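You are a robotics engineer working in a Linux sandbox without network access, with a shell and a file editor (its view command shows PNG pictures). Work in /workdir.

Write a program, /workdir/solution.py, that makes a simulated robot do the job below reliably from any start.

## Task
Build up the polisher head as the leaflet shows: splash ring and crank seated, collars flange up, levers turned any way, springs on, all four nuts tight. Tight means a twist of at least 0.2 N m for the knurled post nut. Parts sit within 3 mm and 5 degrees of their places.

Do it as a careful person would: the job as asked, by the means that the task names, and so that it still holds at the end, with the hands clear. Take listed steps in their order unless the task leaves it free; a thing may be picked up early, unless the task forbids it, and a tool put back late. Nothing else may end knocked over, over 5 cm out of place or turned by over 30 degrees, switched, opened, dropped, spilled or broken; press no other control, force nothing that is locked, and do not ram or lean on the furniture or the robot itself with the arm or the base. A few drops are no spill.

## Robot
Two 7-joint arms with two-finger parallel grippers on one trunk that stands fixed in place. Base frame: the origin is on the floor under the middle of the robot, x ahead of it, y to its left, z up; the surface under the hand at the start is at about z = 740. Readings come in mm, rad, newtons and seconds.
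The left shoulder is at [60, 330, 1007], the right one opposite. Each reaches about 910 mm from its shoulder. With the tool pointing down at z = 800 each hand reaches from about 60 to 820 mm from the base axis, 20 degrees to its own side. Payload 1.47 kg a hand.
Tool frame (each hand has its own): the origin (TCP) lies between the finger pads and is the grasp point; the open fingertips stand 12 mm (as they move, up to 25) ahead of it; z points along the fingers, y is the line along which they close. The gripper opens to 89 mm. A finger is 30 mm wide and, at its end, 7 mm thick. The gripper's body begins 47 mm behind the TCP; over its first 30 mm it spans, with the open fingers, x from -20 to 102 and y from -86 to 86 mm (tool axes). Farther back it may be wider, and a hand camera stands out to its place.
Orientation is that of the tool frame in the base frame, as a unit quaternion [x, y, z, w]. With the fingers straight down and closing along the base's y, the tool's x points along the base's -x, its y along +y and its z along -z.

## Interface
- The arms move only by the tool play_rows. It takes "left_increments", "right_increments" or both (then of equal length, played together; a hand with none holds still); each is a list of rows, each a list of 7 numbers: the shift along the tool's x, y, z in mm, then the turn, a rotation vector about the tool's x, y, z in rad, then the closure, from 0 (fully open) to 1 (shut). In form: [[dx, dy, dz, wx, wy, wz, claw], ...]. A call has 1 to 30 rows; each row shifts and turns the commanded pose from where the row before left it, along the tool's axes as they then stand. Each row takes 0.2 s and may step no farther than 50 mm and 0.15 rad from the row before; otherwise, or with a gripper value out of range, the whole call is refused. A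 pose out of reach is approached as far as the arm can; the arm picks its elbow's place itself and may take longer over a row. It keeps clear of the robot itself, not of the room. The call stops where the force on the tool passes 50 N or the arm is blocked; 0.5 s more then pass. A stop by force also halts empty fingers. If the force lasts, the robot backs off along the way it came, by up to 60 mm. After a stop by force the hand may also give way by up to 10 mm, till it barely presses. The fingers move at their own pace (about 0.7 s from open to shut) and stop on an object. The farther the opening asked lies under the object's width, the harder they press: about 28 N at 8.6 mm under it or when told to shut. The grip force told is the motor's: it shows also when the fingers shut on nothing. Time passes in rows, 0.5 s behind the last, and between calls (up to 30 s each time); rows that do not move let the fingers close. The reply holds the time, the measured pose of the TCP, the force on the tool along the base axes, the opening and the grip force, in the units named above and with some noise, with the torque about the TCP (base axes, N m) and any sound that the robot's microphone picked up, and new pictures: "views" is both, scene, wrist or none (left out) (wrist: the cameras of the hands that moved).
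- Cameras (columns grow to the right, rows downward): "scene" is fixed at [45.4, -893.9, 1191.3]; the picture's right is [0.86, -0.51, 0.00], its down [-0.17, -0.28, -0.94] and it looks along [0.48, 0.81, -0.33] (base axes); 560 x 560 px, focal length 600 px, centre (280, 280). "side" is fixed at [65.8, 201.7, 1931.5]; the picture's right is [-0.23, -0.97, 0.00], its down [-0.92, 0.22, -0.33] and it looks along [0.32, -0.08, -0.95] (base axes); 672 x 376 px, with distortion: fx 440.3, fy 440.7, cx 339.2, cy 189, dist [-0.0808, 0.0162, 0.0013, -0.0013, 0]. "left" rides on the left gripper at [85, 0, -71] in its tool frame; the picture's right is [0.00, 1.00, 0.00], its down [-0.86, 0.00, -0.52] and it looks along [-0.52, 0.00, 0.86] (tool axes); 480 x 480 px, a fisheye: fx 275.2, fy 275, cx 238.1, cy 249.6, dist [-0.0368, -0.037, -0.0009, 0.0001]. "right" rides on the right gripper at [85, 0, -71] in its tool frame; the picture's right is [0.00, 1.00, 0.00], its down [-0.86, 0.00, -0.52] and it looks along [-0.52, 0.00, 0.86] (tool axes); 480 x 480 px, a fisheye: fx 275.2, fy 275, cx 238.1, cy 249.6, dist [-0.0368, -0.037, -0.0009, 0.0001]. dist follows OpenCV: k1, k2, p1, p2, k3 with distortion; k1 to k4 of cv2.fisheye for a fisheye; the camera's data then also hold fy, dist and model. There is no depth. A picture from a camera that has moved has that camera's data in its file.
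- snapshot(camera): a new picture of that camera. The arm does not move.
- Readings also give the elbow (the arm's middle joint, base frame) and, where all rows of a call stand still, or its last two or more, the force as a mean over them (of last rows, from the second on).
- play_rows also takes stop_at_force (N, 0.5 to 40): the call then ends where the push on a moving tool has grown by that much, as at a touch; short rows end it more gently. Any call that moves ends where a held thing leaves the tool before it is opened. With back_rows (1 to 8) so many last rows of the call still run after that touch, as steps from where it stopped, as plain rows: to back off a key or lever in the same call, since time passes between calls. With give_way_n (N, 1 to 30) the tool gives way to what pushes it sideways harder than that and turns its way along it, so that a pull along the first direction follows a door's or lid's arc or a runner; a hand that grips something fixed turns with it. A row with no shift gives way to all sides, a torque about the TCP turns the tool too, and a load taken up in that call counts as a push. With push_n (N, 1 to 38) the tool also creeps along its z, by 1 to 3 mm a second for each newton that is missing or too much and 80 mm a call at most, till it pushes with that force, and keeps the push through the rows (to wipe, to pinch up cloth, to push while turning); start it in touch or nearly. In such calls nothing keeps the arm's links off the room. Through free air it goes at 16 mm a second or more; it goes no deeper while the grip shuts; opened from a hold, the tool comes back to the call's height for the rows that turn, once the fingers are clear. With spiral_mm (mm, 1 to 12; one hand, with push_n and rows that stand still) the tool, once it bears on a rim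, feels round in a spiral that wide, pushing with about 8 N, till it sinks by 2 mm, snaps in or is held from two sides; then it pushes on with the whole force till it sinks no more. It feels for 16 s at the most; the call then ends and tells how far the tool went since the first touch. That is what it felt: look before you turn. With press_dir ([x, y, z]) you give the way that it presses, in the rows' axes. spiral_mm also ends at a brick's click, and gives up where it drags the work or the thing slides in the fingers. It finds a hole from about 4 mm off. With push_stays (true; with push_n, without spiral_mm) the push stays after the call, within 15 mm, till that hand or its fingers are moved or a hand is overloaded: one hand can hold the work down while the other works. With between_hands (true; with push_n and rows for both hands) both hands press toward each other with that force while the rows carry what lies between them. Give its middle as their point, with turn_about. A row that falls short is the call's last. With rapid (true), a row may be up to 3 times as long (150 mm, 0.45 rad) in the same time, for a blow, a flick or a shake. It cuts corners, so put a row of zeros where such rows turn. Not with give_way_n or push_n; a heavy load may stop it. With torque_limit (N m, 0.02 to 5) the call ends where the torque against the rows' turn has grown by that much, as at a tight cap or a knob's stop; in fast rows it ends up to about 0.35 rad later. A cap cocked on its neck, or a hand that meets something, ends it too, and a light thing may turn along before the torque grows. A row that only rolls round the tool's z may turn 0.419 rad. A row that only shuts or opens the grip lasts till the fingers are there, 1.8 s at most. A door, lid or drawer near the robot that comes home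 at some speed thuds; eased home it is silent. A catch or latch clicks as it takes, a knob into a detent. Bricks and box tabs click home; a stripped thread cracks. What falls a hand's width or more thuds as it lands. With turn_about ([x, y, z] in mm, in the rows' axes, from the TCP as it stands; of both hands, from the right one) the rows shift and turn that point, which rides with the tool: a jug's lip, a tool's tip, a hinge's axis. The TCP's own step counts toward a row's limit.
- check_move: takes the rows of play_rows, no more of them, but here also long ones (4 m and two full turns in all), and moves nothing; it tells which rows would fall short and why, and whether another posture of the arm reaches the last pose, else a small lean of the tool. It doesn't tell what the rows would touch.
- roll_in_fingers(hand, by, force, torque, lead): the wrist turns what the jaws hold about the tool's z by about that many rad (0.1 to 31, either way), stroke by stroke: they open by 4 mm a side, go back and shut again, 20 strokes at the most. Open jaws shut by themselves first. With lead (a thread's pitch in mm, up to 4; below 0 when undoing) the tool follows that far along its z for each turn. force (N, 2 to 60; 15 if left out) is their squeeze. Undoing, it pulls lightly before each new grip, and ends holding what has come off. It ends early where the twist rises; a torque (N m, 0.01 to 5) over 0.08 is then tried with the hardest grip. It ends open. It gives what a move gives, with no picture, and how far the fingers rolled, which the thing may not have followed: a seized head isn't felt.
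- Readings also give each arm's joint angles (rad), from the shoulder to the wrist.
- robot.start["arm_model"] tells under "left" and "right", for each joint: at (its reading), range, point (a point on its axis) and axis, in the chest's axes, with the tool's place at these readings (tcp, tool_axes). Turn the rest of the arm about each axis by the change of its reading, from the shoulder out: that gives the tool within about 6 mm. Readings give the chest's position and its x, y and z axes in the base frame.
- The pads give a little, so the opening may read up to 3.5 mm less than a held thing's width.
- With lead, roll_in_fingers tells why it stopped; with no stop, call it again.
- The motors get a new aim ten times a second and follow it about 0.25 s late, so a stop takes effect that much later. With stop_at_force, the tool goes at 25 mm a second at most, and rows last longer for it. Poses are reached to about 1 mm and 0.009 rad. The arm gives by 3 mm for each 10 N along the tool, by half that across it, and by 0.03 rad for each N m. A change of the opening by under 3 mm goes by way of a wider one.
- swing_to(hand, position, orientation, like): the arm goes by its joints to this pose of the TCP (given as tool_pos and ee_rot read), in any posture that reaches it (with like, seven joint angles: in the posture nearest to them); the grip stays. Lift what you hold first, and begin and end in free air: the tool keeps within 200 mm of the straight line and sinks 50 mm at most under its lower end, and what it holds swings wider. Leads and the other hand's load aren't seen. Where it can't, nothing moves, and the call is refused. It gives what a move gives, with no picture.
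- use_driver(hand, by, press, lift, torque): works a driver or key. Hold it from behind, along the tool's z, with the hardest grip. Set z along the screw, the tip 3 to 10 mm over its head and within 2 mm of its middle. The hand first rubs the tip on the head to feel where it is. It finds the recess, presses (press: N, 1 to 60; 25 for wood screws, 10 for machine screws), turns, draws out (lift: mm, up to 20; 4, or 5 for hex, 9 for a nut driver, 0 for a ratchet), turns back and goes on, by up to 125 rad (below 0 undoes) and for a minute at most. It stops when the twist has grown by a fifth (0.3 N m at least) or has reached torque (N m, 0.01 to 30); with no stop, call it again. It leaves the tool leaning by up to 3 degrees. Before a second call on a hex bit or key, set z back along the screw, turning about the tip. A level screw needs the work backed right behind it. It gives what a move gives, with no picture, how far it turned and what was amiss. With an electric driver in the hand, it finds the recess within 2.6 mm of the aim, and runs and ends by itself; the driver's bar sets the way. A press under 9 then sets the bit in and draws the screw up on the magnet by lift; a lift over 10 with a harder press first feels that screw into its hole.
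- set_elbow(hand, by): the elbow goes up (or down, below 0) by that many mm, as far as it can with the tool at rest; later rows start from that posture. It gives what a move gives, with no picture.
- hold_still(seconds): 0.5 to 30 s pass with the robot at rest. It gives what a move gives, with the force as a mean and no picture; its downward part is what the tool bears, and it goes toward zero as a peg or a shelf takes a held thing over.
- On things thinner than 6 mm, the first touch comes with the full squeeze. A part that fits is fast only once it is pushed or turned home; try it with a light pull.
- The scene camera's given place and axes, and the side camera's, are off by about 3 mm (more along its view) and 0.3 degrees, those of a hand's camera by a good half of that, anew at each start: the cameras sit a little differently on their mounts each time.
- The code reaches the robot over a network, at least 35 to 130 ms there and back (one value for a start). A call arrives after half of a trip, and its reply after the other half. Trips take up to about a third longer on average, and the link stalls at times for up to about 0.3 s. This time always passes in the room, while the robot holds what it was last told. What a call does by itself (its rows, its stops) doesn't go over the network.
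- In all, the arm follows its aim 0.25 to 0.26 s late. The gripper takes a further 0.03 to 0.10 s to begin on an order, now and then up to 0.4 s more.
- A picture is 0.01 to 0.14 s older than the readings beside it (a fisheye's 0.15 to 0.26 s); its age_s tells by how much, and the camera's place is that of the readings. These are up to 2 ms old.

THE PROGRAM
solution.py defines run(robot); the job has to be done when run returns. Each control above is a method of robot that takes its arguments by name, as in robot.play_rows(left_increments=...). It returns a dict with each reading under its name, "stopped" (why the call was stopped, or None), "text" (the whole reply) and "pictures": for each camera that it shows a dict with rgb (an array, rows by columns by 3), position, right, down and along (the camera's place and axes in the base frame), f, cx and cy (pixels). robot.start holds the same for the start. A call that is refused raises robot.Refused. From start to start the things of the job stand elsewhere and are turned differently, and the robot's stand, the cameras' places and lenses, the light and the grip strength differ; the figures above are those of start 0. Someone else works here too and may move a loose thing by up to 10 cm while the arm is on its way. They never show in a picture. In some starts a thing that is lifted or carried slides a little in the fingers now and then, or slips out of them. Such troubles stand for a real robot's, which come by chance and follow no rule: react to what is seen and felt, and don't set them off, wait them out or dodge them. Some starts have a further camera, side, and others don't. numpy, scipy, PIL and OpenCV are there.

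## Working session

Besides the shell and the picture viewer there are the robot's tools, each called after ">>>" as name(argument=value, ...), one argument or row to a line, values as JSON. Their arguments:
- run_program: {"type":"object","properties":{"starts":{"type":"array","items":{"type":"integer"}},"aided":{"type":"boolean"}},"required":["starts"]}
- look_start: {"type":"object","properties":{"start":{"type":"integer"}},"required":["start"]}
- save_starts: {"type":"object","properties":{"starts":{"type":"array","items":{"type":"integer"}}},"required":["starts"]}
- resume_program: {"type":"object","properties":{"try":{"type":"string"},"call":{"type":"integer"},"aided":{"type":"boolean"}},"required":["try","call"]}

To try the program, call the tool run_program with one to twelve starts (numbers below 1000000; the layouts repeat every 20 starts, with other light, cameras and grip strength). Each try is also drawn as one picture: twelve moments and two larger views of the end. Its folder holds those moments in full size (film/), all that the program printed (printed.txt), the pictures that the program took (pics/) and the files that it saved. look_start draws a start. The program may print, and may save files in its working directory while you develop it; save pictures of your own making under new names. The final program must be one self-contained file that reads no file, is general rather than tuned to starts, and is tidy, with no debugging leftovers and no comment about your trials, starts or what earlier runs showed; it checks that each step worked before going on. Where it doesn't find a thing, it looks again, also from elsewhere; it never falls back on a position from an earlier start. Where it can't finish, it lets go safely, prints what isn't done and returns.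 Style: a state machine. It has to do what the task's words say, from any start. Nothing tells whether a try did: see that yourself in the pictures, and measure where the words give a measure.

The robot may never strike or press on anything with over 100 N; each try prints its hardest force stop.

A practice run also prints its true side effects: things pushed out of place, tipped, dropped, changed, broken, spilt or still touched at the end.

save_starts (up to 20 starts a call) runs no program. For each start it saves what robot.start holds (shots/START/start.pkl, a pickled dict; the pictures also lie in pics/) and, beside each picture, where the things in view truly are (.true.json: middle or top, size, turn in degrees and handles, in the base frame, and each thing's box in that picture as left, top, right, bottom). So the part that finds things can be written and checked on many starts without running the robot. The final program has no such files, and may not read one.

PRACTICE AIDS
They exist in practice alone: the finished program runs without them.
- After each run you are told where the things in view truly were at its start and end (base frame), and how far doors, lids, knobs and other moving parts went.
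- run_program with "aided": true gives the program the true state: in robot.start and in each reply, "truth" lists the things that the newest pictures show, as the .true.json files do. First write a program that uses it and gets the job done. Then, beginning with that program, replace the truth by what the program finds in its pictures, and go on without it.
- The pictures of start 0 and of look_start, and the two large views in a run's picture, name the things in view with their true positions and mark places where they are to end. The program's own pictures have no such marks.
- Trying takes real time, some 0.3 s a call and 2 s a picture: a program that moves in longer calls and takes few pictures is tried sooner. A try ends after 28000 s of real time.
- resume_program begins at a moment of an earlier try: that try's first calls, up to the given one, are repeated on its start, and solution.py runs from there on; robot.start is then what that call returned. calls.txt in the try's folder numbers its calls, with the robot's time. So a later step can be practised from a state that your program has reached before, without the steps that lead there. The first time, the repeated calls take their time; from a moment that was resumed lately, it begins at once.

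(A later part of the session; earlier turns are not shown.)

```bash
cd /workdir; cat src/a_base.py src/b_view.py src/c_fixtures.py
```

```text
"""Builds up the polisher head: ring, crank, collars, levers, springs, nuts.

Lengths are in mm, angles in degrees unless named otherwise, and poses are in the base frame.
"""
import contextlib
import functools
import itertools
from dataclasses import dataclass

import cv2
import numpy as np
from scipy.optimize import least_squares
from scipy.spatial import ConvexHull, cKDTree
from scipy.spatial.transform import Rotation

# Dimensions of the bench and the fixtures on it.
BENCH = 740.0
PLATE_TOP, PLATE_HALF = 786.0, 113.0
BOSS_TOP, BOSS_RADIUS, STUB_TOP = 792.0, 48.0, 802.0
POST_TIP, POST_OFFSET, POST_RADIUS = 866.5, 94.0, 6.0
STRIP_TOP, STRIP_HALF = 752.0, (25.0, 135.0)
PEG_TOP, PEG_RADIUS, PEG_OFFSETS = 768.0, 5.0, (-105.0, -35.0, 35.0, 105.0)
LEAFLET_HALF, LEAFLET_DEPTH, LEAFLET_HEIGHT = 212.0, 170.0, 295.0

UP = np.array([0.0, 0.0, 1.0])
DOWN = np.diag([-1.0, 1.0, -1.0])


# ---------------------------------------------------------------- geometry

def turn(axis, degrees):
    """Rotation matrix about 'x', 'y' or 'z'."""
    return Rotation.from_euler(axis, degrees, degrees=True).as_matrix()


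def unit(v):
    v = np.asarray(v, float)
    return v / (np.linalg.norm(v, axis=-1, keepdims=True) + 1e-12)


def heading(v):
    return float(np.degrees(np.arctan2(v[1], v[0])))


def wrap(degrees):
    return (degrees + 180.0) % 360.0 - 180.0


def angle_between(a, b):
    return float(np.degrees(np.arccos(np.clip(unit(a) @ unit(b), -1.0, 1.0))))


def tipped(a, b):
    """The least rotation that takes direction a to direction b."""
    return Rotation.from_rotvec(unit(np.cross(a, b)) * angle_between(a, b), degrees=True).as_matrix()


def flat_distance(a, b):
    return float(np.hypot(a[0] - b[0], a[1] - b[1]))


class Pose:
    """A position p and a rotation R."""

    def __init__(self, p=(0.0, 0.0, 0.0), R=None):
        self.p = np.array(p, float)
        self.R = np.eye(3) if R is None else np.array(R, float)

    def __matmul__(self, other):
        return Pose(self.apply(other.p), self.R @ other.R)

    def apply(self, points):
        return np.asarray(points, float) @ self.R.T + self.p

    def local(self, points):
        return (np.asarray(points, float) - self.p) @ self.R

    def inverse(self):
        return Pose(-self.p @ self.R, self.R.T)

    def shifted(self, by):
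        return Pose(self.p + by, self.R)

    def backed(self, distance):
        """A tool pose drawn back along its fingers."""
        return self.shifted(-distance * self.R[:, 2])

    def at_height(self, z):
        return Pose([self.p[0], self.p[1], z], self.R)

    @property
    def tilt(self):
        return angle_between(self.R[:, 2], UP)

    @property
    def yaw(self):
        return heading(self.R[:, 0])


def circle(radius, z, count=48, centre=(0.0, 0.0)):
    """Points and tangents of a level circle."""
    a = (np.arange(count) + 0.5) * 2 * np.pi / count
    points = np.stack([centre[0] + radius * np.cos(a), centre[1] + radius * np.sin(a), np.full(count, z)], 1)
    return points, np.stack([-np.sin(a), np.cos(a), np.zeros(count)], 1)


def segment(a, b, count):
    """Points and tangents of a straight edge."""
    return np.linspace(a, b, count), np.tile(unit(np.subtract(b, a)), (count, 1))


def joined(*curves):
    return tuple(np.concatenate(column) for column in zip(*curves))


def box_corners(half_x, half_y, z0, z1):
    return np.array(list(itertools.product((-half_x, half_x), (-half_y, half_y), (z0, z1))))


def drum_corners(radius, z0, z1, centre=(0.0, 0.0)):
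    return np.concatenate([circle(1.04 * radius, z, 12, centre)[0] for z in (z0, z1)])


def sheet(corner, side_a, side_b, step):
    """A grid of points on a parallelogram."""
    a, b = (np.linspace(0, 1, int(np.linalg.norm(side) / step) + 2)[:, None] * side for side in (side_a, side_b))
    return (np.asarray(corner) + a[:, None] + b).reshape(-1, 3)


def block(half_x, half_y, z0, z1, step):
    """A grid of points on the top and the sides of a box."""
    x, y, z = np.diag([2 * half_x, 2 * half_y, z0 - z1])
    corner = np.array([-half_x, -half_y, z1])
    return np.concatenate([sheet(corner + offset, a, b, step)
                           for offset, a, b in ((0, x, y), (0, x, z), (y, x, z), (0, y, z), (x, y, z))])


def pin(radius, z0, z1, centre):
    """Points on an upright pin."""
    return np.concatenate([circle(radius, z, 8, centre)[0] for z in np.arange(z1, z0, -4.0)])


# ---------------------------------------------------------------- pictures

def ramp(value, low, high):
    return np.clip((value - low) / (high - low), 0.0, 1.0)


def lookup(image, uv, interpolation=cv2.INTER_LINEAR):
    """Samples an image at an array of pixel positions; outside it reads zero."""
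    flat = np.ascontiguousarray(uv, np.float32).reshape(-1, 2)
    padded = np.concatenate([flat, np.zeros((-len(flat) % 1024, 2), np.float32)]).reshape(-1, 1024, 2)
    values = cv2.remap(image, padded, None, interpolation)
    return values.reshape((-1,) + image.shape[2:])[:len(flat)].reshape(uv.shape[:-1] + image.shape[2:])


def grown(mask, pixels):
    return cv2.dilate(np.uint8(mask), cv2.getStructuringElement(cv2.MORPH_ELLIPSE, (2 * pixels + 1,) * 2)) > 0


def fingertip(gap):
    """How far the fingertips stand ahead of the TCP at this opening."""
    return float(np.interp(gap, [0, 20, 40, 56, 70, 80, 89], [24.5, 24.6, 23.5, 21.6, 18.8, 15.8, 12.0]))


class View:
    """A hand camera's fisheye picture, with its colours sorted against the green mat."""

    def __init__(self, picture, tool, gap, mount_error=(0.0, 0.0, 0.0)):
        self.rgb = picture["rgb"]
        self.tool, self.gap = tool, gap
        u, _, vt = np.linalg.svd(np.array([picture["right"], picture["down"], picture["along"]], float).T)
        self.pose = Pose(np.array(picture["position"], float) + tool.R @ mount_error, u @ vt)
        self.focal = np.array([picture["f"], picture.get("fy", picture["f"])], np.float32)
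        self.centre = np.array([picture["cx"], picture["cy"]], np.float32)
        self.dist = [float(k) for k in picture["dist"]]

    def _spread(self, theta):
        k, t2 = self.dist, np.minimum(theta * theta, 1.4)
        return 1 + t2 * (k[0] + t2 * (k[1] + t2 * (k[2] + t2 * k[3])))

    def pixels(self, q):
        """The pixels of points given in the camera's frame."""
        r = np.sqrt(q[..., 0] ** 2 + q[..., 1] ** 2) + 1e-6
        theta = np.arctan2(r, q[..., 2])
        return q[..., :2] * (theta * self._spread(theta) / r)[..., None] * self.focal + self.centre

    def project(self, points):
        return self.pixels(self.pose.local(points))

    def point_at(self, uv, z):
        """Where the ray through a pixel is at height z (one height or several)."""
        offset = (np.asarray(uv) - self.centre) / self.focal
        theta = radius = np.linalg.norm(offset)
        for _ in range(8):
            theta = radius / self._spread(theta)
        ray = self.pose.R @ np.r_[unit(offset) * np.sin(theta), np.cos(theta)]
        return self.pose.p + np.multiply.outer((z - self.pose.p[2]) / min(ray[2], -1e-3), ray)

    def mask_of(self, bodies, grow=0):
        """The pixels that convex bodies, each given by its corners, cover."""
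        mask = np.zeros(self.rgb.shape[:2], np.uint8)
        for corners in bodies:
            triangles = corners[ConvexHull(corners).simplices]
            steps = int(np.ptp(corners, axis=0).max() / 25) + 1
            outlines = np.linspace(triangles, np.roll(triangles, -1, 1), steps, endpoint=False, axis=2)
            for outline in np.round(self.project(outlines)).astype(np.int32):
                cv2.fillPoly(mask, [outline.reshape(-1, 2)], 1)
        return grown(mask, grow)

    def lit(self):
        """1 inside the lens circle and above the gripper's body."""
        rows, columns = np.indices(self.rgb.shape[:2]) - self.centre[::-1, None, None]
        return np.float32((np.hypot(columns, rows) < 0.97 * self.focal[0]) & (rows < 0.55 * self.focal[1]))

    def fingers(self, grow):
        half, tip = self.gap / 2, fingertip(self.gap)
        return self.mask_of([self.tool.apply(box_corners(half_x, (y1 - y0) / 2, z0, z1) + [0, side * (half + (y0 + y1) / 2), 0])
                             for side in (-1, 1) for half_x, y0, y1, z0, z1 in (
                                 (15, 0, 7.5, tip - 40, tip - 0.5), (11, 0, 15, tip - 52, tip - 10),
                                 (11, 0, 45, tip - 64, tip - 45))], grow)

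    def clear(self):
        """1 where the room is seen: inside the lens circle and not behind the gripper."""
        return self.lit * ~self.fingers(2)

    def _tints(self):
        """Log ratios of red and of blue to green, less those of the mat."""
        rgb = cv2.GaussianBlur(np.float32(self.rgb), (0, 0), 0.5) + 4
        red, blue = np.log(rgb[..., 0] / rgb[..., 1]), np.log(rgb[..., 2] / rgb[..., 1])
        green = (red < -0.25) & (blue < 0.05) & (blue > -0.35) & (rgb[..., 1] > 45) & (self.clear > 0)
        mat = [np.median(c[green]) for c in (red, blue)] if green.sum() > 300 else [-0.46, -0.13]
        return red - mat[0], blue - mat[1]

    def colour(self, name):
        """How much each pixel looks like mat, grey, wood, brass or blue (0 to 1)."""
        red, blue = self._tints
        cool = blue - 0.37 * red
        if name == "mat":
            return (1 - ramp(red, 0.1, 0.3)) * (1 - ramp(np.abs(blue), 0.1, 0.22))
        if name == "grey":
            return ramp(red, 0.08, 0.34) * ramp(cool, -0.2, -0.1) * (1 - ramp(cool, 0.14, 0.26))
        if name == "blue":
            return ramp(cool, 0.12, 0.36)
        brass = 1 - ramp(blue - 0.14 * ramp(np.float32(self.rgb[..., 1]), 215, 250), -0.3, -0.14)
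        return brass if name == "brass" else ramp(red, 0.3, 0.5) * (1 - ramp(cool, -0.2, -0.1)) * (1 - brass)

    def evidence(self, name, within=1.0):
        """From -1 (not that colour) to 1 (that colour); 0 where nothing can be told."""
        return np.float32((2 * self.colour(name) - 1) * self.clear * within)

    def slopes(self):
        """The structure tensor (xx, xy, yy) of the picture's brightness steps."""
        image = cv2.GaussianBlur(np.sqrt(np.float32(self.rgb)), (0, 0), 0.6)
        dx, dy = (cv2.Scharr(image, -1, *order, scale=1 / 32) for order in ((1, 0), (0, 1)))
        return np.stack([(a * b).sum(2) for a, b in ((dx, dx), (dx, dy), (dy, dy))], -1)

    def find_edges(self, points, tangents, reach):
        """Looks across the projected curve for the strongest colour step near each of its points.

        Returns the pixels found, the directions searched and the strength of each step.
        """
        uv = self.project(points)
        along = unit(self.project(points + 0.1 * tangents) - uv)
        across = np.stack([along[:, 1], -along[:, 0]], 1)
        steps = np.arange(-reach - 1, reach + 1.01, 0.5)
        profile = lookup(np.float32(self.rgb), uv[:, None] + across[:, None] * steps[:, None], cv2.INTER_CUBIC)
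        slope, steps = np.linalg.norm(profile[:, 2:] - profile[:, :-2], axis=2), steps[1:-1]
        best = np.argmax((slope * np.exp(-0.5 * (steps / reach) ** 2))[:, 1:-1], 1) + 1
        before, peak, after = (slope[np.arange(len(best)), best + i] for i in (-1, 0, 1))
        shift = steps[best] + 0.5 * np.clip(0.5 * (before - after) / np.minimum(before - 2 * peak + after, -1e-6), -1, 1)
        return uv + across * shift[:, None], across, peak


def fit_edges(views, curves, start, sigma, reaches=(4, 3, 2, 2), masked=True):
    """Adjusts parameters until model curves lie on the edges in the pictures.

    curves(x, view) gives the points and tangents; sigma says how far each parameter is expected
    to be from start. Returns the parameters and the share of points that lie on an edge.
    """
    start = x = np.array(start, float)
    share = 0.0
    for reach in reaches:
        found = []
        for view in views:
            points, tangents = curves(x, view)
            uv, across, strength = view.find_edges(points, tangents, reach)
            seen = lookup(view.clear, uv) > 0.5 if masked else np.ones(len(uv), bool)
            found.append((view, uv, across, ramp(strength, 4, 14) * seen, seen))

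        def misses(x):
            return np.concatenate([((v.project(curves(x, v)[0]) - uv) * across).sum(1) for v, uv, across, _, _ in found])

        weight = np.concatenate([f[3] for f in found])
        x = least_squares(lambda x: np.r_[misses(x) * weight, 0.5 * (x - start) / sigma], x,
                          loss="soft_l1", f_scale=0.3, x_scale=sigma, max_nfev=12).x
        seen = np.concatenate([f[4] for f in found])
        share = float(((np.abs(misses(x)) < 1.0) & (weight > 0.4)).sum() / max(seen.sum(), 0.4 * len(seen)))
    return x, share


# ---------------------------------------------------------------- finding the fixtures

def mount_error(views):
    """How far a hand camera sits from its stated place (tool axes), from the open fingers' outline."""
    points, tangents = joined(*[segment(*np.array(ends) * [1, side, 1], count) for side in (-1, 1) for ends, count in (
        (((11, 44.35, 10.8), (-11, 44.35, 10.8)), 14),
        (((-14.6, 44.35, 8), (-14.6, 44.35, -16)), 14),
        (((15, 47.3, 10.5), (15, 50.3, 10.5)), 10),
        (((15, 51.8, 10), (15, 51.8, 3)), 10))])

    def curves(x, view):
        return view.tool.apply(points - x), tangents @ view.tool.R.T

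    return fit_edges(views, curves, np.zeros(3), np.full(3, 3.0), reaches=(9, 7, 4, 2, 2), masked=False)


class Chart:
    """The bench seen from straight above, at one height."""

    CELL = 4.0
    X, Y = np.meshgrid(np.arange(120.0, 1000.0, CELL), np.arange(-800.0, 900.0, CELL), indexing="ij")

    def __init__(self, views, z, colours):
        """Each colour's layer runs from -1 (not shown there) to 1 (shown); it is 0 where no view sees."""
        self.points = np.stack([self.X, self.Y, np.full_like(self.X, z)], -1)
        shown, seen = dict.fromkeys(colours, 0.0), 0.01
        for view in views:
            uv, weight = view.project(self.points), unit(view.pose.p - self.points)[..., 2] ** 4
            seen = seen + weight * lookup(view.clear, uv)
            for colour in colours:
                shown[colour] = shown[colour] + weight * lookup(view.evidence(colour), uv)
        self.layers = {colour: np.float32(shown[colour] / seen) for colour in colours}

    def best_match(self, stencils, reach, yaws, allowed=True):
        """The level pose at which stencils {colour: weight(x, y)} fit best, and how well (-1 to 1)."""
        cells = int(reach / self.CELL)
        offsets = self.CELL * np.stack(np.mgrid[-cells:cells + 1, -cells:cells + 1], -1)
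        best = (None, -np.inf)
        for yaw in yaws:
            x, y = np.moveaxis(offsets @ turn("z", yaw)[:2, :2], -1, 0)
            kernels = {colour: np.float32(stencil(x, y)) for colour, stencil in stencils.items()}
            score = sum(cv2.filter2D(self.layers[colour], -1, kernel / kernel.sum(), borderType=cv2.BORDER_CONSTANT)
                        for colour, kernel in kernels.items()) * allowed / len(kernels)
            cell = np.unravel_index(np.argmax(score), score.shape)
            if score[cell] > best[1]:
                best = (Pose(self.points[cell], turn("z", yaw)), float(score[cell]))
        return best


def band(value, low, high):
    return (value > low) & (value < high)


def find_plate(views):
    """The plate's pose (at the middle of its top), to a few mm."""
    def edge(x, y):
        return np.maximum(np.abs(x), np.abs(y)) - PLATE_HALF

    pose, score = Chart(views, PLATE_TOP, ("grey", "mat")).best_match(
        {"grey": lambda x, y: band(edge(x, y), -40, 0), "mat": lambda x, y: band(edge(x, y), 0, 15)},
        190, np.arange(-45, 45, 3.0))
    return pose if score > 0.5 else None


def refine_plate(views, plate):
    """The plate's exact pose from its four edges; None if they are not where expected."""
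    def curves(x, _):
        half = PLATE_HALF + x[3]
        points, tangents = joined(*[segment(*np.array([[half, -70, 0], [half, 70, 0]]) @ turn("z", a), 30)
                                    for a in (0, 90, 180, 270)])
        R = turn("z", x[2])
        return points @ R.T + [x[0], x[1], PLATE_TOP], tangents @ R.T

    x, share = fit_edges(views, curves, [*plate.p[:2], plate.yaw, 0], [5, 5, 3, 0.5], reaches=(9, 5, 3, 2))
    return Pose([x[0], x[1], PLATE_TOP], turn("z", x[2])) if share > 0.5 else None


def find_strip(views):
    """The wooden peg strip's pose (at the middle of its top); None if there is none."""
    def edge(x, y):
        return np.maximum(np.abs(x) - STRIP_HALF[0], np.abs(y) - STRIP_HALF[1])

    strip, score = Chart(views, STRIP_TOP, ("wood", "mat")).best_match(
        {"wood": lambda x, y: edge(x, y) < 0, "mat": lambda x, y: band(edge(x, y), 0, 15)}, 160, np.arange(-90, 90, 3.0))
    if score < 0.4:
        return None

    def curves(x, view):
        pose, parts = Pose([x[0], x[1], STRIP_TOP], turn("z", x[2])), []
        eye = Pose(strip.p, strip.R).local(view.pose.p)
        for axis, side in itertools.product((0, 1), (-1, 1)):
            ends = np.zeros((2, 3))
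            ends[:, axis], ends[:, 1 - axis] = side * STRIP_HALF[axis], np.array([-0.9, 0.9]) * STRIP_HALF[1 - axis]
            ends[:, 2] = BENCH - STRIP_TOP if side * eye[axis] > STRIP_HALF[axis] else 0
            parts.append(segment(*pose.apply(ends), 24 - 14 * axis))
        return joined(*parts)

    near = sorted(views, key=lambda v: np.linalg.norm(v.pose.p - strip.p))[:3]
    x, _ = fit_edges(near, curves, [*strip.p[:2], strip.yaw], [3, 3, 1.5], reaches=(5, 3, 2))
    return Pose([x[0], x[1], STRIP_TOP], turn("z", x[2]))


def find_leaflet(chart, plate):
    """The pose of the middle of the leaflet's lower edge, x pointing behind it; None if there is none."""
    pose, score = chart.best_match(
        {"grey": lambda x, y: band(x, 0, 16) & (np.abs(y) < LEAFLET_HALF),
         "mat": lambda x, y: band(x, -16, 0) & (np.abs(y) < LEAFLET_HALF)
         | band(x, -16, 20) & band(np.abs(y) - LEAFLET_HALF, 8, 50)},
        280, np.arange(-30, 30, 1.0), chart.X > plate.p[0] + PLATE_HALF)
    return pose if score > 0.4 else None


def find_outline(chart):
    """The corners of the green mat."""
    _, labels, stats, _ = cv2.connectedComponentsWithStats(np.uint8(chart.layers["mat"] > 0.5), connectivity=4)
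    points = chart.points[labels == 1 + np.argmax(stats[1:, cv2.CC_STAT_AREA])]
    return points[ConvexHull(points[:, :2]).vertices]
```

```bash
cd /workdir; cat src/d_parts.py src/e_bench.py
```

```text
# ---------------------------------------------------------------- the parts

def lathe(profile, step, frame=Pose()):
    """Points, normals and areas on the surface that a profile of (radius, z) corners sweeps about z."""
    bands = []
    for (r0, z0), (r1, z1) in zip(profile, profile[1:]):
        length = np.hypot(r1 - r0, z1 - z0)
        rows = max(1, round(length / step))
        for t in (np.arange(rows) + 0.5) / rows:
            radius = r0 + t * (r1 - r0)
            count = max(6, int(2 * np.pi * radius / step))
            points, tangents = circle(radius, z0 + t * (z1 - z0), count)
            normals = (np.cross(tangents, UP) * (z0 - z1) + UP * (r1 - r0)) / length
            bands.append((frame.apply(points), normals @ frame.R.T, np.full(count, 2 * np.pi * radius * length / rows / count)))
    return joined(*bands)


def slab(half_x, half_y, half_z, step, frame):
    """Points, normals and areas on the faces of a box."""
    half, faces = np.array([half_x, half_y, half_z]), []
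    for axis, side in itertools.product(range(3), (-1, 1)):
        counts = np.maximum(1, np.round(2 * half / step)).astype(int)
        ticks = [[side * h] if i == axis else (2 * (np.arange(n) + 0.5) / n - 1) * h for i, (h, n) in enumerate(zip(half, counts))]
        points = np.array(list(itertools.product(*ticks)))
        faces.append((frame.apply(points), np.tile(side * frame.R[:, axis], (len(points), 1)),
                      np.full(len(points), 4 * half.prod() / half[axis] / len(points))))
    return joined(*faces)


def rim(radius, z, facing, centre=(0.0, 0.0)):
    """Points, tangents, face normals and lengths along a sharp circular edge of a face that looks up or down."""
    count = int(np.clip(4 * radius, 16, 90))
    points, tangents = circle(radius, z, count, centre)
    return points, tangents, np.tile(facing * UP, (count, 1)), np.full(count, 2 * np.pi * radius / count)


def flank(profile, frame=Pose()):
    """Axis points, directions, radii, flares and lengths along a round body whose two outlines show."""
    pieces = []
    for (r0, z0), (r1, z1) in zip(profile, profile[1:]):
        length = np.hypot(r1 - r0, z1 - z0)
        count = int(length / 2) + 1
        t = (np.arange(count) + 0.5) / count
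        pieces.append((frame.apply(np.outer(z0 + t * (z1 - z0), UP)), np.tile(frame.R[:, 2], (count, 1)), r0 + t * (r1 - r0),
                       np.full(count, (r1 - r0) / (z1 - z0)), np.full(count, length / count)))
    return joined(*pieces)


@dataclass(eq=False)
class Kind:
    """A kind of part. Its frame sits in the middle of its top face, with z up its bore."""

    name: str
    count: int
    colour: str
    mirrors: bool          # polished: faces that reflect the bench do not show its colour
    radius: float
    height: float
    skin: tuple            # surface points, normals, areas
    rims: tuple
    flanks: tuple
    bodies: list           # corners of convex pieces that cover it
    core: tuple            # bore, radius, bottom and top of the tube that hides the rest from view
    rests: list            # (roll, pitch) in which it may lie; the first is the upright one
    keyed: bool            # its turn about z shows
    seat: float            # height of its top face when assembled
    width: float           # between the fingers
    depth: float           # how far the fingertips reach below its top face


def round_kind(name, count, colour, mirrors, profile, step, rims, rests, seat, width, depth):
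    """A part turned from a profile of (radius, z) corners, which runs outward along its top and down."""
    radius, height = max(r for r, _ in profile), -min(z for _, z in profile)
    walls = [(a, b) for a, b in zip(profile, profile[1:]) if a[0] == b[0] and a[1] > b[1]]
    widest = next(wall for wall in walls if wall[0][0] == radius)
    return Kind(name, count, colour, mirrors, radius, height, lathe(profile, step), joined(*[rim(*r) for r in rims]),
                joined(*map(flank, walls)), [drum_corners(radius, -height, 0)],
                (profile[0][0], radius, widest[1][1], widest[0][1]), rests, False, seat, width, depth)


def ring_kind():
    ring = round_kind("splash ring", 1, "grey", False, [(50, -13), (86, -13), (86, 0), (90, 0), (90, -16), (50, -16)], 6.0,
                      [(90, 0, 1), (50, -13, 1), (90, -16, -1), (50, -16, -1)], [(0, 0)], PLATE_TOP + 16, 8.0, 11.0)
    ring.core = (0.0, 0.0, -1.0, 0.0)
    return ring


def crank_kind():
    throw = (7.0, 0.0)
    crank = round_kind("crank", 1, "brass", False, [(0, 0), (27.2, 0), (28, -0.8), (28, -15), (0, -15)], 2.8,
                       [(27.5, -0.4, 1), (5.6, 11.6, 1, throw), (27.5, -14.6, -1)],
                       [(0, 0), (0, 90), (0, 202.5)], BOSS_TOP + 15, 56.0, 9.0)
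    points, normals, areas = lathe([(0, 12), (5.2, 12)], 1.5, Pose([*throw, 0]))
    crank.skin = joined(crank.skin, (points, normals, -3 * areas))   # the steel pin counts against brass
    crank.rims = joined(crank.rims, rim(7, -15, -1))                 # the socket underneath
    centres, along, radii, flares, lengths = flank([(6, 11), (6, 0.5)], Pose([*throw, 0]))
    crank.flanks = joined(crank.flanks, (centres, along, radii, flares, 4 * lengths))
    crank.bodies.append(drum_corners(6, 0, 12, throw))
    crank.keyed = True
    return crank


HANDLE = Pose([10, 0, -6.5], turn("y", 83))
HANDLE_PROFILE = [(0, 50.5), (4.2, 48.5), (6.6, 44), (7.0, 39), (3.3, 10), (3.3, 2)]


def lever_kind():
    lever = round_kind("lever", 4, "grey", True, [(6.5, 0), (12, 0), (12, -18), (6.5, -18)], 2.2,
                       [(12, 0, 1), (6.5, 0, 1), (12, -18, -1), (6.5, -18, -1)],
                       [(0, 13), (0, 0), (0, -13)] + [(roll, 0) for roll in (-90, -60, -30, 30, 60, 90, 180)],
                       PLATE_TOP + 49, 24.0, 13.0)
    tab = Pose(R=turn("z", 151)) @ Pose([19, 0, -16.5])
    lever.skin = joined(lever.skin, lathe(HANDLE_PROFILE, 2.2, HANDLE), slab(7.4, 4.5, 1.5, 2.2, tab))
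    lever.flanks = joined(lever.flanks, flank(HANDLE_PROFILE, HANDLE))
    lever.bodies += [HANDLE.apply(np.concatenate([circle(r + 0.5, z, 8)[0] for r, z in HANDLE_PROFILE])),
                     tab.apply(box_corners(7.4, 4.5, -1.5, 1.5))]
    lever.keyed = True
    return lever


RING, CRANK, LEVER = ring_kind(), crank_kind(), lever_kind()
COLLAR = round_kind("collar", 4, "grey", True, [(6.5, 0), (16, 0), (16, -4), (13.3, -4), (13.3, -30), (6.5, -30)], 2.4,
                    [(16, 0, 1), (6.5, 0, 1), (13.3, -30, -1), (6.5, -30, -1)], [(0, 0), (0, 84), (0, 180)],
                    PLATE_TOP + 30, 32.0, 11.0)
SPRING = round_kind("spring", 4, "blue", False, [(7.5, 0), (10.2, 0), (10.2, -18), (7.5, -18), (7.5, 0)], 1.9,
                    [(10.2, -1, 1), (10.2, -17, -1)], [(0, 0), (0, 90)], LEVER.seat + 18, 21.0, 14.5)
NUT = round_kind("nut", 4, "brass", False, [(4.5, 0), (11.5, 0), (13.5, -2), (13.5, -16), (4.5, -16), (4.5, 0)], 2.1,
                 [(13.3, -2, 1), (4.5, 0, 1), (13.3, -14, -1), (4.5, -16, -1)], [(0, 0), (0, 90)], SPRING.seat + 16, 26.5, 12.5)
KINDS = [RING, CRANK, COLLAR, LEVER, SPRING, NUT]


@dataclass(eq=False)
class Part:
    kind: Kind
    pose: Pose
    seen_from: float = np.inf      # distance of the camera that measured the pose
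    inspected: bool = False        # its tilt and height are known from two close views
    failures: float = 0.0
    bad_grips: tuple = ()          # rotations of the tool with which it could not be picked up

    @property
    def points(self):
        return self.pose.apply(self.kind.skin[0])

    @property
    def bodies(self):
        return [self.pose.apply(corners) for corners in self.kind.bodies]


# ---------------------------------------------------------------- matching a part to pictures

EDGE_WEIGHT = 5.0      # mm² of matching colour that one mm of sharp edge is worth


def hidden(kind, points, rays):
    """Whether the part's core lies between these points and the camera."""
    bore, radius, bottom, top = kind.core
    climb = np.where(np.abs(rays[..., 2]) < 1e-4, 1e-4, rays[..., 2])
    a, b = (bottom + 0.3 - points[..., 2]) / climb, (top - 0.3 - points[..., 2]) / climb
    enter, leave = np.maximum(np.minimum(a, b), 0), np.maximum(a, b)
    x, y, dx, dy = points[..., 0], points[..., 1], rays[..., 0], rays[..., 1]
    nearest = np.clip(-(x * dx + y * dy) / (dx * dx + dy * dy + 1e-6), enter, leave)
    inmost, outmost = ((x + t * dx) ** 2 + (y + t * dy) ** 2 for t in (nearest, leave))
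    return (leave > enter) & (inmost < max(radius - 0.4, 0) ** 2) & (outmost > (bore + 0.4) ** 2)


def dot(a, b):
    return np.einsum("...i,...i->...", a, b)


class Matcher:
    """Scores many poses of one kind of part against one view, by its colour's area and by its edges."""

    def __init__(self, kind, view, evidence, near):
        self.kind, self.view, self.evidence = kind, view, evidence
        self.range = float(np.linalg.norm(view.pose.p - near))

    def _frames(self, P, R):
        """For each pose: the camera's place in the part's frame, and the part's axes in the camera's."""
        camera = self.view.pose
        return np.float32(np.einsum("hji,hj->hi", R, camera.p - P))[:, None], np.float32(R.transpose(0, 2, 1) @ camera.R)

    def shown(self, P, R, subset=slice(None)):
        """The pixels of the surface points and the area in which each shows the part's colour."""
        points, normals, areas = (np.float32(column[subset]) for column in self.kind.skin)
        eye, axes = self._frames(P, R)
        rays = eye - points
        squares = dot(rays, rays)
        rays /= np.sqrt(squares)[..., None]
        facing = np.maximum(dot(rays, normals), 0)
        weight = facing * areas * (self.range ** 2 / squares) * ~hidden(self.kind, points, rays)
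        if self.kind.mirrors:
            up = np.float32(R[:, 2])
            weight *= ramp(2 * facing * (up @ normals.T) - dot(rays, up[:, None]), -0.25, 0.1)
        return self.view.pixels((points - eye) @ axes), weight

    def colour_score(self, P, R, subset=slice(None)):
        uv, weight = self.shown(P, R, subset)
        return (weight * lookup(self.evidence, uv)).sum(1)

    def outline(self, P, R):
        """The pixels of the part's edges, their directions and the length that each stands for."""
        eye, axes = self._frames(P, R)
        points, tangents, normals, lengths = map(np.float32, self.kind.rims)
        weight = lengths * ramp(dot(unit(eye - points), normals), 0.0, 0.3)
        curves = [np.broadcast_arrays(points, tangents, weight[..., None])]
        centres, along, radii, flares, lengths = map(np.float32, self.kind.flanks)
        across = np.cross(along, unit(eye - centres))
        weight = 0.5 * lengths * np.linalg.norm(across, axis=-1)
        for side in (unit(across), -unit(across)):
            curves.append(np.broadcast_arrays(centres + radii[:, None] * side, along + flares[:, None] * side, weight[..., None]))
        points, tangents, weight = (np.concatenate(column, 1) for column in zip(*curves))
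        uv = self.view.pixels((points - eye) @ axes)
        heading = unit(self.view.pixels((points + 0.2 * tangents - eye) @ axes) - uv)
        return uv, heading, weight[..., 0] * ~hidden(self.kind, points, unit(eye - points)) * lookup(self.view.clear, uv)

    def edge_score(self, P, R):
        uv, along, weight = self.outline(P, R)
        xx, xy, yy = np.moveaxis(lookup(self.view.slopes, uv, cv2.INTER_CUBIC), -1, 0)
        dx, dy = along[..., 0], along[..., 1]
        step = np.sqrt(np.maximum(xx * dy * dy - 2 * xy * dx * dy + yy * dx * dx - 0.3 * (xx + yy), 0))
        return EDGE_WEIGHT * (weight * (step / (step + 0.8) - 0.15)).sum(1)

    def scorer(self, pose):
        """A score function for poses near this one."""
        points, normals, _ = self.kind.skin
        front = dot(unit(pose.local(self.view.pose.p) - points), normals) > -0.25
        terms = [self.edge_score]
        if self.evidence is not None:
            terms.append(functools.partial(self.colour_score, subset=front))
        return lambda P, R: sum(term(P, R) for term in terms)

    def sharpness(self, pose):
        """How clearly the part's edges show at this pose (0 to about 0.6)."""
        P, R = pose.p[None], pose.R[None]
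        return float(self.edge_score(P, R)[0] / EDGE_WEIGHT / (self.outline(P, R)[2].sum() + 1))

    def agreement(self, pose):
        """The share of the part that can be judged in this view, and how well its colour is found there (-1 to 1)."""
        uv, weight = self.shown(pose.p[None], pose.R[None])
        weight = np.maximum(weight, 0)
        judged = float((weight * lookup(np.float32(self.evidence != 0), uv)).sum())
        return judged / (float(weight.sum()) + 1e-6), float((weight * lookup(self.evidence, uv)).sum()) / (judged + 1e-6)


def part_matcher(kind, view, pose):
    """A matcher for a part in the fingers or on the head, where grey and polished things show no telling colour."""
    return Matcher(kind, view, view.evidence(kind.colour) if kind in (SPRING, NUT) else None, pose.p)


def refine(matchers, pose, sigma, axes=np.eye(3), stiffness=0.5, rounds=14):
    """Searches near a pose for the best match; returns the pose and its score.

    sigma gives the expected shifts (mm) along, and turns (degrees) about, the three axes; zero fixes one.
    """
    sigma = np.array(sigma, float)
    free = np.flatnonzero(sigma)
    scorers = [matcher.scorer(pose) for matcher in matchers]
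    random, batch = np.random.default_rng(0), 10 * len(free)

    def poses(x):
        full = np.zeros((len(x), 6))
        full[:, free] = x * sigma[free]
        return pose.p + full[:, :3] @ axes.T, Rotation.from_rotvec(full[:, 3:] @ axes.T, degrees=True).as_matrix() @ pose.R

    def scores(x):
        return sum(scorer(*poses(x)) for scorer in scorers) - stiffness * (x * x).sum(1)

    mean, spread = np.zeros(len(free)), np.eye(len(free))
    weights = np.log(batch // 4 + 0.5) - np.log(np.arange(batch // 4) + 1)
    weights /= weights.sum()
    for _ in range(rounds):
        steps = random.multivariate_normal(np.zeros(len(free)), spread, batch)
        steps[0] = 0
        best = steps[np.argsort(-scores(mean + steps))[:len(weights)]]
        mean, spread = mean + weights @ best, 0.45 * spread + 0.55 * (best.T * weights) @ best
    P, R = poses(mean[None])
    return Pose(P[0], R[0]), float(scores(mean[None])[0])


def shows(view, part):
    """Whether the view shows a part on the head where it should be."""
    kind, matcher = part.kind, part_matcher(part.kind, view, part.pose)
    sigma = [1, 1, 1.5, 1, 1, 0] if kind is RING else [0.5, 0.5, 1.5, 0, 0, 4 * kind.keyed]
    fits = [refine([matcher], part.pose.shifted(rise * UP), sigma, stiffness=1.0, rounds=10) for rise in (0, 4, 8, 12)]
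    pose, _ = max(fits, key=lambda fit: fit[1])
    return abs(pose.p[2] - part.pose.p[2]) < 3.5 and pose.tilt < 1.5 and matcher.sharpness(pose) > 0.15


def resting_poses(matcher, pixel, support):
    """Every way the part may lie on a support so that its coloured area is centred on this pixel."""
    kind, view = matcher.kind, matcher.view
    options = [(index, turn("z", yaw) @ turn("y", pitch) @ turn("x", roll))
               for index, (roll, pitch) in enumerate(kind.rests)
               for yaw in (range(0, 360, 15) if kind.keyed or pitch % 180 else [0])]
    R = np.array([rotation for _, rotation in options])
    heights = support - (R[:, 2] @ kind.skin[0].T).min(1)
    P = view.point_at(pixel, heights)
    weight = np.maximum(matcher.shown(P, R, slice(None, None, 3))[1], 0) + 1e-6
    centroids = np.einsum("hij,hj->hi", R, weight @ kind.skin[0][::3] / weight.sum(1, keepdims=True))
    return np.array([index for index, _ in options]), view.point_at(pixel, heights + centroids[:, 2]) - centroids, R


def identify(matchers, pixel, supports):
    """The best pose for a part seen round this pixel of the first view, and its score.

    One view only tells the resting poses apart; with more a lever may also lean on something.
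    """
    kind = matchers[0].kind
    rests, P, R = joined(*[resting_poses(matchers[0], pixel, z) for z in supports])
    if len(matchers) > 1:
        rests, P, R = joined(*[(rests, P + [x, y, 0], R) for x, y in itertools.product((-6, 0, 6), repeat=2)])
    rough = sum(matcher.colour_score(P, R, slice(None, None, 3)) for matcher in matchers)
    order = list(np.argsort(-rough))
    tried = {next(i for i in order if rests[i] == rest) for rest in [0, *list(dict.fromkeys(rests[order]))[:len(matchers) + 1]]}
    results = []
    for i in tried:
        yaw = 8 if kind.keyed or kind.rests[rests[i]][1] % 180 else 0
        sigma = [3, 3, 3, 10, 10, yaw] if kind is LEVER and len(matchers) > 1 else [3, 3, 0, 0, 0, yaw]
        pose, score = refine(matchers, Pose(P[i], R[i]), sigma, rounds=8 + 4 * len(matchers))
        results.append((pose, score * (1.0 if rests[i] == 0 else 0.9 if kind is LEVER or len(matchers) == 1 else 0.95)))
    return max(results, key=lambda result: result[1])


# ---------------------------------------------------------------- what is on the bench

def middle_of(kind):
    return (kind.skin[0].min(0) + kind.skin[0].max(0)) / 2


def pads(pose, offsets):
    return [pose.apply([x, y, 0])[:2] for x, y in offsets]


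class Bench:
    """The fixtures, the loose parts and the parts already in place."""

    def __init__(self, plate, strip, leaflet, outline):
        self.plate, self.strip, self.leaflet, self.outline = plate, strip, leaflet, outline
        self.loose, self.placed = [], []

    @property
    def posts(self):
        return pads(self.plate, itertools.product((-POST_OFFSET, POST_OFFSET), repeat=2))

    @property
    def pegs(self):
        return pads(self.strip, [(0, y) for y in PEG_OFFSETS]) if self.strip else []

    def seats(self, kind):
        """The places of this kind that are still empty."""
        centres = self.posts if kind.count == 4 else [self.plate.p[:2]]
        return [Pose([*centre, kind.seat], self.plate.R) for centre in centres
                if not any(part.kind is kind and flat_distance(part.pose.p, centre) < 20 for part in self.placed)]

    def supports(self, point):
        """The heights on which a part near this point may rest."""
        if self.strip and np.all(np.abs(self.strip.local(point)[:2]) < np.add(STRIP_HALF, 20)):
            return [BENCH, STRIP_TOP]
        return [BENCH]

    def fixture_points(self):
        clouds = [self.plate.apply(block(PLATE_HALF + 2, PLATE_HALF + 2, BENCH - PLATE_TOP, 0, 6.0)),
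                  self.plate.apply(lathe([(0, BOSS_TOP - PLATE_TOP), (BOSS_RADIUS, BOSS_TOP - PLATE_TOP)], 6.0)[0]),
                  pin(7, BOSS_TOP, STUB_TOP, self.plate.p[:2])]
        clouds += [pin(POST_RADIUS, PLATE_TOP, POST_TIP, post) for post in self.posts]
        clouds += [pin(PEG_RADIUS, STRIP_TOP, PEG_TOP, peg) for peg in self.pegs]
        if self.strip:
            clouds.append(self.strip.apply(block(*STRIP_HALF, BENCH - STRIP_TOP, 0, 4.0)))
        if self.leaflet:
            half, slope, back = LEAFLET_HALF + 8, [LEAFLET_DEPTH, 0, LEAFLET_HEIGHT], [LEAFLET_DEPTH, 0, 0]
            clouds.append(self.leaflet.apply(sheet([-8, -half, 0], slope, [0, 2 * half, 0], 7.0)))
            sides = [sheet([-8, y, 0], back, [0, 0, LEAFLET_HEIGHT], 7.0) for y in (-half, half)]
            clouds += [self.leaflet.apply(p[p[:, 2] * LEAFLET_DEPTH < (p[:, 0] + 8) * LEAFLET_HEIGHT]) for p in sides]
        return np.concatenate(clouds)

    def obstacles(self, without=None):
        """Points on everything but one part."""
        return np.concatenate([self.fixture_points()] + [part.points[::2] for part in self.loose + self.placed if part is not without])

    def room_for(self, part):
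        """How far a part, seen from above, is from everything else."""
        return float(cKDTree(self.obstacles(part)[:, :2]).query(part.points[:, :2])[0].min())

    def free_spots(self, part):
        """Points on the mat with room for this part, and how much room each has to spare."""
        spots = sheet([*self.outline.min(0)[:2], BENCH], *np.diag(np.ptp(self.outline, axis=0))[:2], 15.0)
        sides = ConvexHull(self.outline[:, :2]).equations
        inside = -(spots[:, :2] @ sides[:, :2].T + sides[:, 2]).max(1)
        room = np.minimum(cKDTree(self.obstacles(part)[:, :2]).query(spots[:, :2])[0], inside)
        spare = room - np.linalg.norm(part.kind.skin[0][:, :2] - middle_of(part.kind)[:2], axis=1).max()
        return spots[spare > 15], spare[spare > 15]

    # Finding the loose parts.

    def searchable(self, view, pegs=True):
        """For each colour, the pixels where it can only belong to a loose part."""
        room = ~view.mask_of([np.concatenate([self.outline, self.outline - UP])])
        known = [body for part in self.placed if part.kind is not RING for body in part.bodies]
        if self.leaflet:
            wedge = [(x, y, z) for y in (-LEAFLET_HALF - 8, LEAFLET_HALF + 8) for x, z in (
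                (-5, 0), (LEAFLET_DEPTH + 30, 0), (LEAFLET_DEPTH + 30, LEAFLET_HEIGHT + 60))]
            known.append(self.leaflet.apply(wedge))
        coloured = ~grown(room | view.mask_of(known), 3)
        steel = [self.plate.apply(box_corners(PLATE_HALF + 2, PLATE_HALF + 2, BENCH - PLATE_TOP, 0))]
        steel += [drum_corners(POST_RADIUS + 1, PLATE_TOP, POST_TIP, post) for post in self.posts]
        steel += [drum_corners(PEG_RADIUS + 1, STRIP_TOP, PEG_TOP, peg) for peg in self.pegs if pegs]
        return {"blue": coloured, "brass": coloured.copy(), "grey": coloured & ~view.mask_of(steel, 2)}

    def update(self, view, held=None):
        """Checks the known parts against a view, forgets those that are gone and adds new ones."""
        free = self.searchable(view)

        def explain(part, margin=3):
            cover = view.mask_of(part.bodies, margin)
            for mask in free.values():
                mask &= ~cover

        if held:
            explain(held, 12)
        for part in sorted(self.loose, key=lambda part: np.linalg.norm(part.pose.p - view.pose.p)):
            if steepness(view, part.pose.p) > 0.55 and not self.confirm(part, view, free[part.kind.colour]):
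                self.loose.remove(part)
            else:
                explain(part)
        for colour, mask in free.items():
            for _ in range(2):
                new = [part for part in map(functools.partial(self.recognise, view, colour, mask), blobs(view, colour, mask)) if part]
                for part in new:
                    self.add(part)
                    explain(part)
                if not new:
                    break

    def forget(self, view):
        """Drops what is known of the parts that this view shows well, so that they are judged anew."""
        self.loose = [part for part in self.loose if steepness(view, part.pose.p) < 0.7
                      or lookup(view.clear, view.project(part.points)).min() < 0.5]

    def confirm(self, part, view, mask):
        """Measures a known part again; False if the view shows that it is not there."""
        matcher = Matcher(part.kind, view, view.evidence(part.kind.colour, mask), part.pose.p)
        judged, agreement = matcher.agreement(part.pose)
        if judged < 0.7 or (agreement > 0.2 and matcher.range > max(part.seen_from, 200)):
            return True
        pose, _ = refine([matcher], part.pose, [2, 2, 0, 0, 0, 4 * (part.kind.keyed or part.pose.tilt > 45)], rounds=10)
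        if matcher.agreement(pose)[1] < 0.2:
            return matcher.range > 1.5 * part.seen_from and agreement > -0.6
        part.inspected &= flat_distance(pose.p, part.pose.p) < 6
        part.pose, part.seen_from = pose, matcher.range
        return True

    def recognise(self, view, colour, mask, blob):
        """The part that best explains a blob of this colour; None if none does or too little of it is in view."""
        pixel, point, area = blob
        evidence, best = view.evidence(colour, mask), (None, 0.0)
        for kind in KINDS:
            matcher = Matcher(kind, view, evidence, point)
            if kind.colour != colour or not 0.2 < area / (np.pi * kind.radius ** 2 * (1 + kind.keyed)) < 3.5:
                continue
            pose, score = identify([matcher], pixel, self.supports(point))
            judged, agreement = matcher.agreement(pose)
            if agreement > 0.35 and score > best[1]:
                best = (Part(kind, pose, matcher.range) if judged > 0.7 else None, score)
        return best[0]

    def inspect(self, part, views):
        """Finds from two views what a part is and how it lies; None if they do not both show one."""
        colour, middle = part.kind.colour, part.points.mean(0)
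        self.loose = [other for other in self.loose if other is not part and not twins(other, part)]
        masks = [self.searchable(view, pegs=False)[colour] & ~view.mask_of([body for other in self.loose for body in other.bodies], 1)
                 for view in views]
        near = [blob for blob in blobs(views[0], colour, masks[0]) if flat_distance(blob[1], middle) < 35]
        if not near:
            return None
        pixel = np.average([blob[0] for blob in near], 0, [area * np.exp(-(flat_distance(point, middle) / 22) ** 2) for _, point, area in near])
        best = (None, 0.0)
        for kind in KINDS:
            if kind.colour != colour or (kind is RING) != (part.kind is RING):
                continue
            matchers = [Matcher(kind, view, view.evidence(colour, mask), middle) for view, mask in zip(views, masks)]
            pose, score = identify(matchers, pixel, self.supports(middle))
            found = Part(kind, self.settled(kind, pose), matchers[0].range, True, part.failures, part.bad_grips)
            if score > best[1] and found.points[:, 2].min() > BENCH - 4 and min(m.agreement(pose)[1] for m in matchers) > 0.4:
                best = (found, score)
        if best[0]:
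            self.loose.append(best[0])
        return best[0]

    def settled(self, kind, pose):
        """The pose with what is known of how parts rest: on a support, and square if nearly so."""
        for roll, pitch in kind.rests[:1] if kind is LEVER else kind.rests:
            rest = turn("y", pitch) @ turn("x", roll)
            if angle_between(pose.R[2], rest[2]) < (5 if kind is LEVER else 20):
                pose = Pose(pose.p, tipped(pose.R @ rest[2], UP) @ pose.R)
        lowest = pose.apply(kind.skin[0])[:, 2].min()
        support = min(self.supports(pose.p), key=lambda z: abs(z - lowest))
        return pose.shifted((support - lowest) * UP) if abs(support - lowest) < 4 else pose

    def add(self, new):
        """Adds a part; of two that are in the same place, the one seen from nearer is kept."""
        known = [part for part in self.loose if twins(part, new)]
        if all(part.seen_from > new.seen_from for part in known):
            self.loose = [part for part in self.loose if part not in known] + [new]


def twins(a, b):
    """Whether two parts are so close that they must be one."""
    return a.kind.colour == b.kind.colour and flat_distance(a.points.mean(0), b.points.mean(0)) < 0.6 * (a.kind.radius + b.kind.radius)


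def steepness(view, point):
    """The sine of the camera's elevation over a point."""
    return float(unit(view.pose.p - point)[2])


def blobs(view, colour, mask):
    """Pixel, place and area (mm², as the camera faces it) of each patch of a colour."""
    shown = view.evidence(colour, mask) > 0.2
    shown = cv2.morphologyEx(np.uint8(shown), cv2.MORPH_OPEN, np.ones((2, 2), np.uint8)) > 0
    count, labels = cv2.connectedComponents(np.uint8(grown(shown, 2)))
    found = []
    for label in range(1, count):
        rows, columns = np.nonzero(shown & (labels == label))
        pixel = np.array([columns.mean(), rows.mean()])
        point = view.point_at(pixel, BENCH + 15)
        area = len(rows) * (np.linalg.norm(point - view.pose.p) / view.focal[0]) ** 2
        if area > 60 and steepness(view, point) > 0.55:
            found.append((pixel, point, area))
    return found
```

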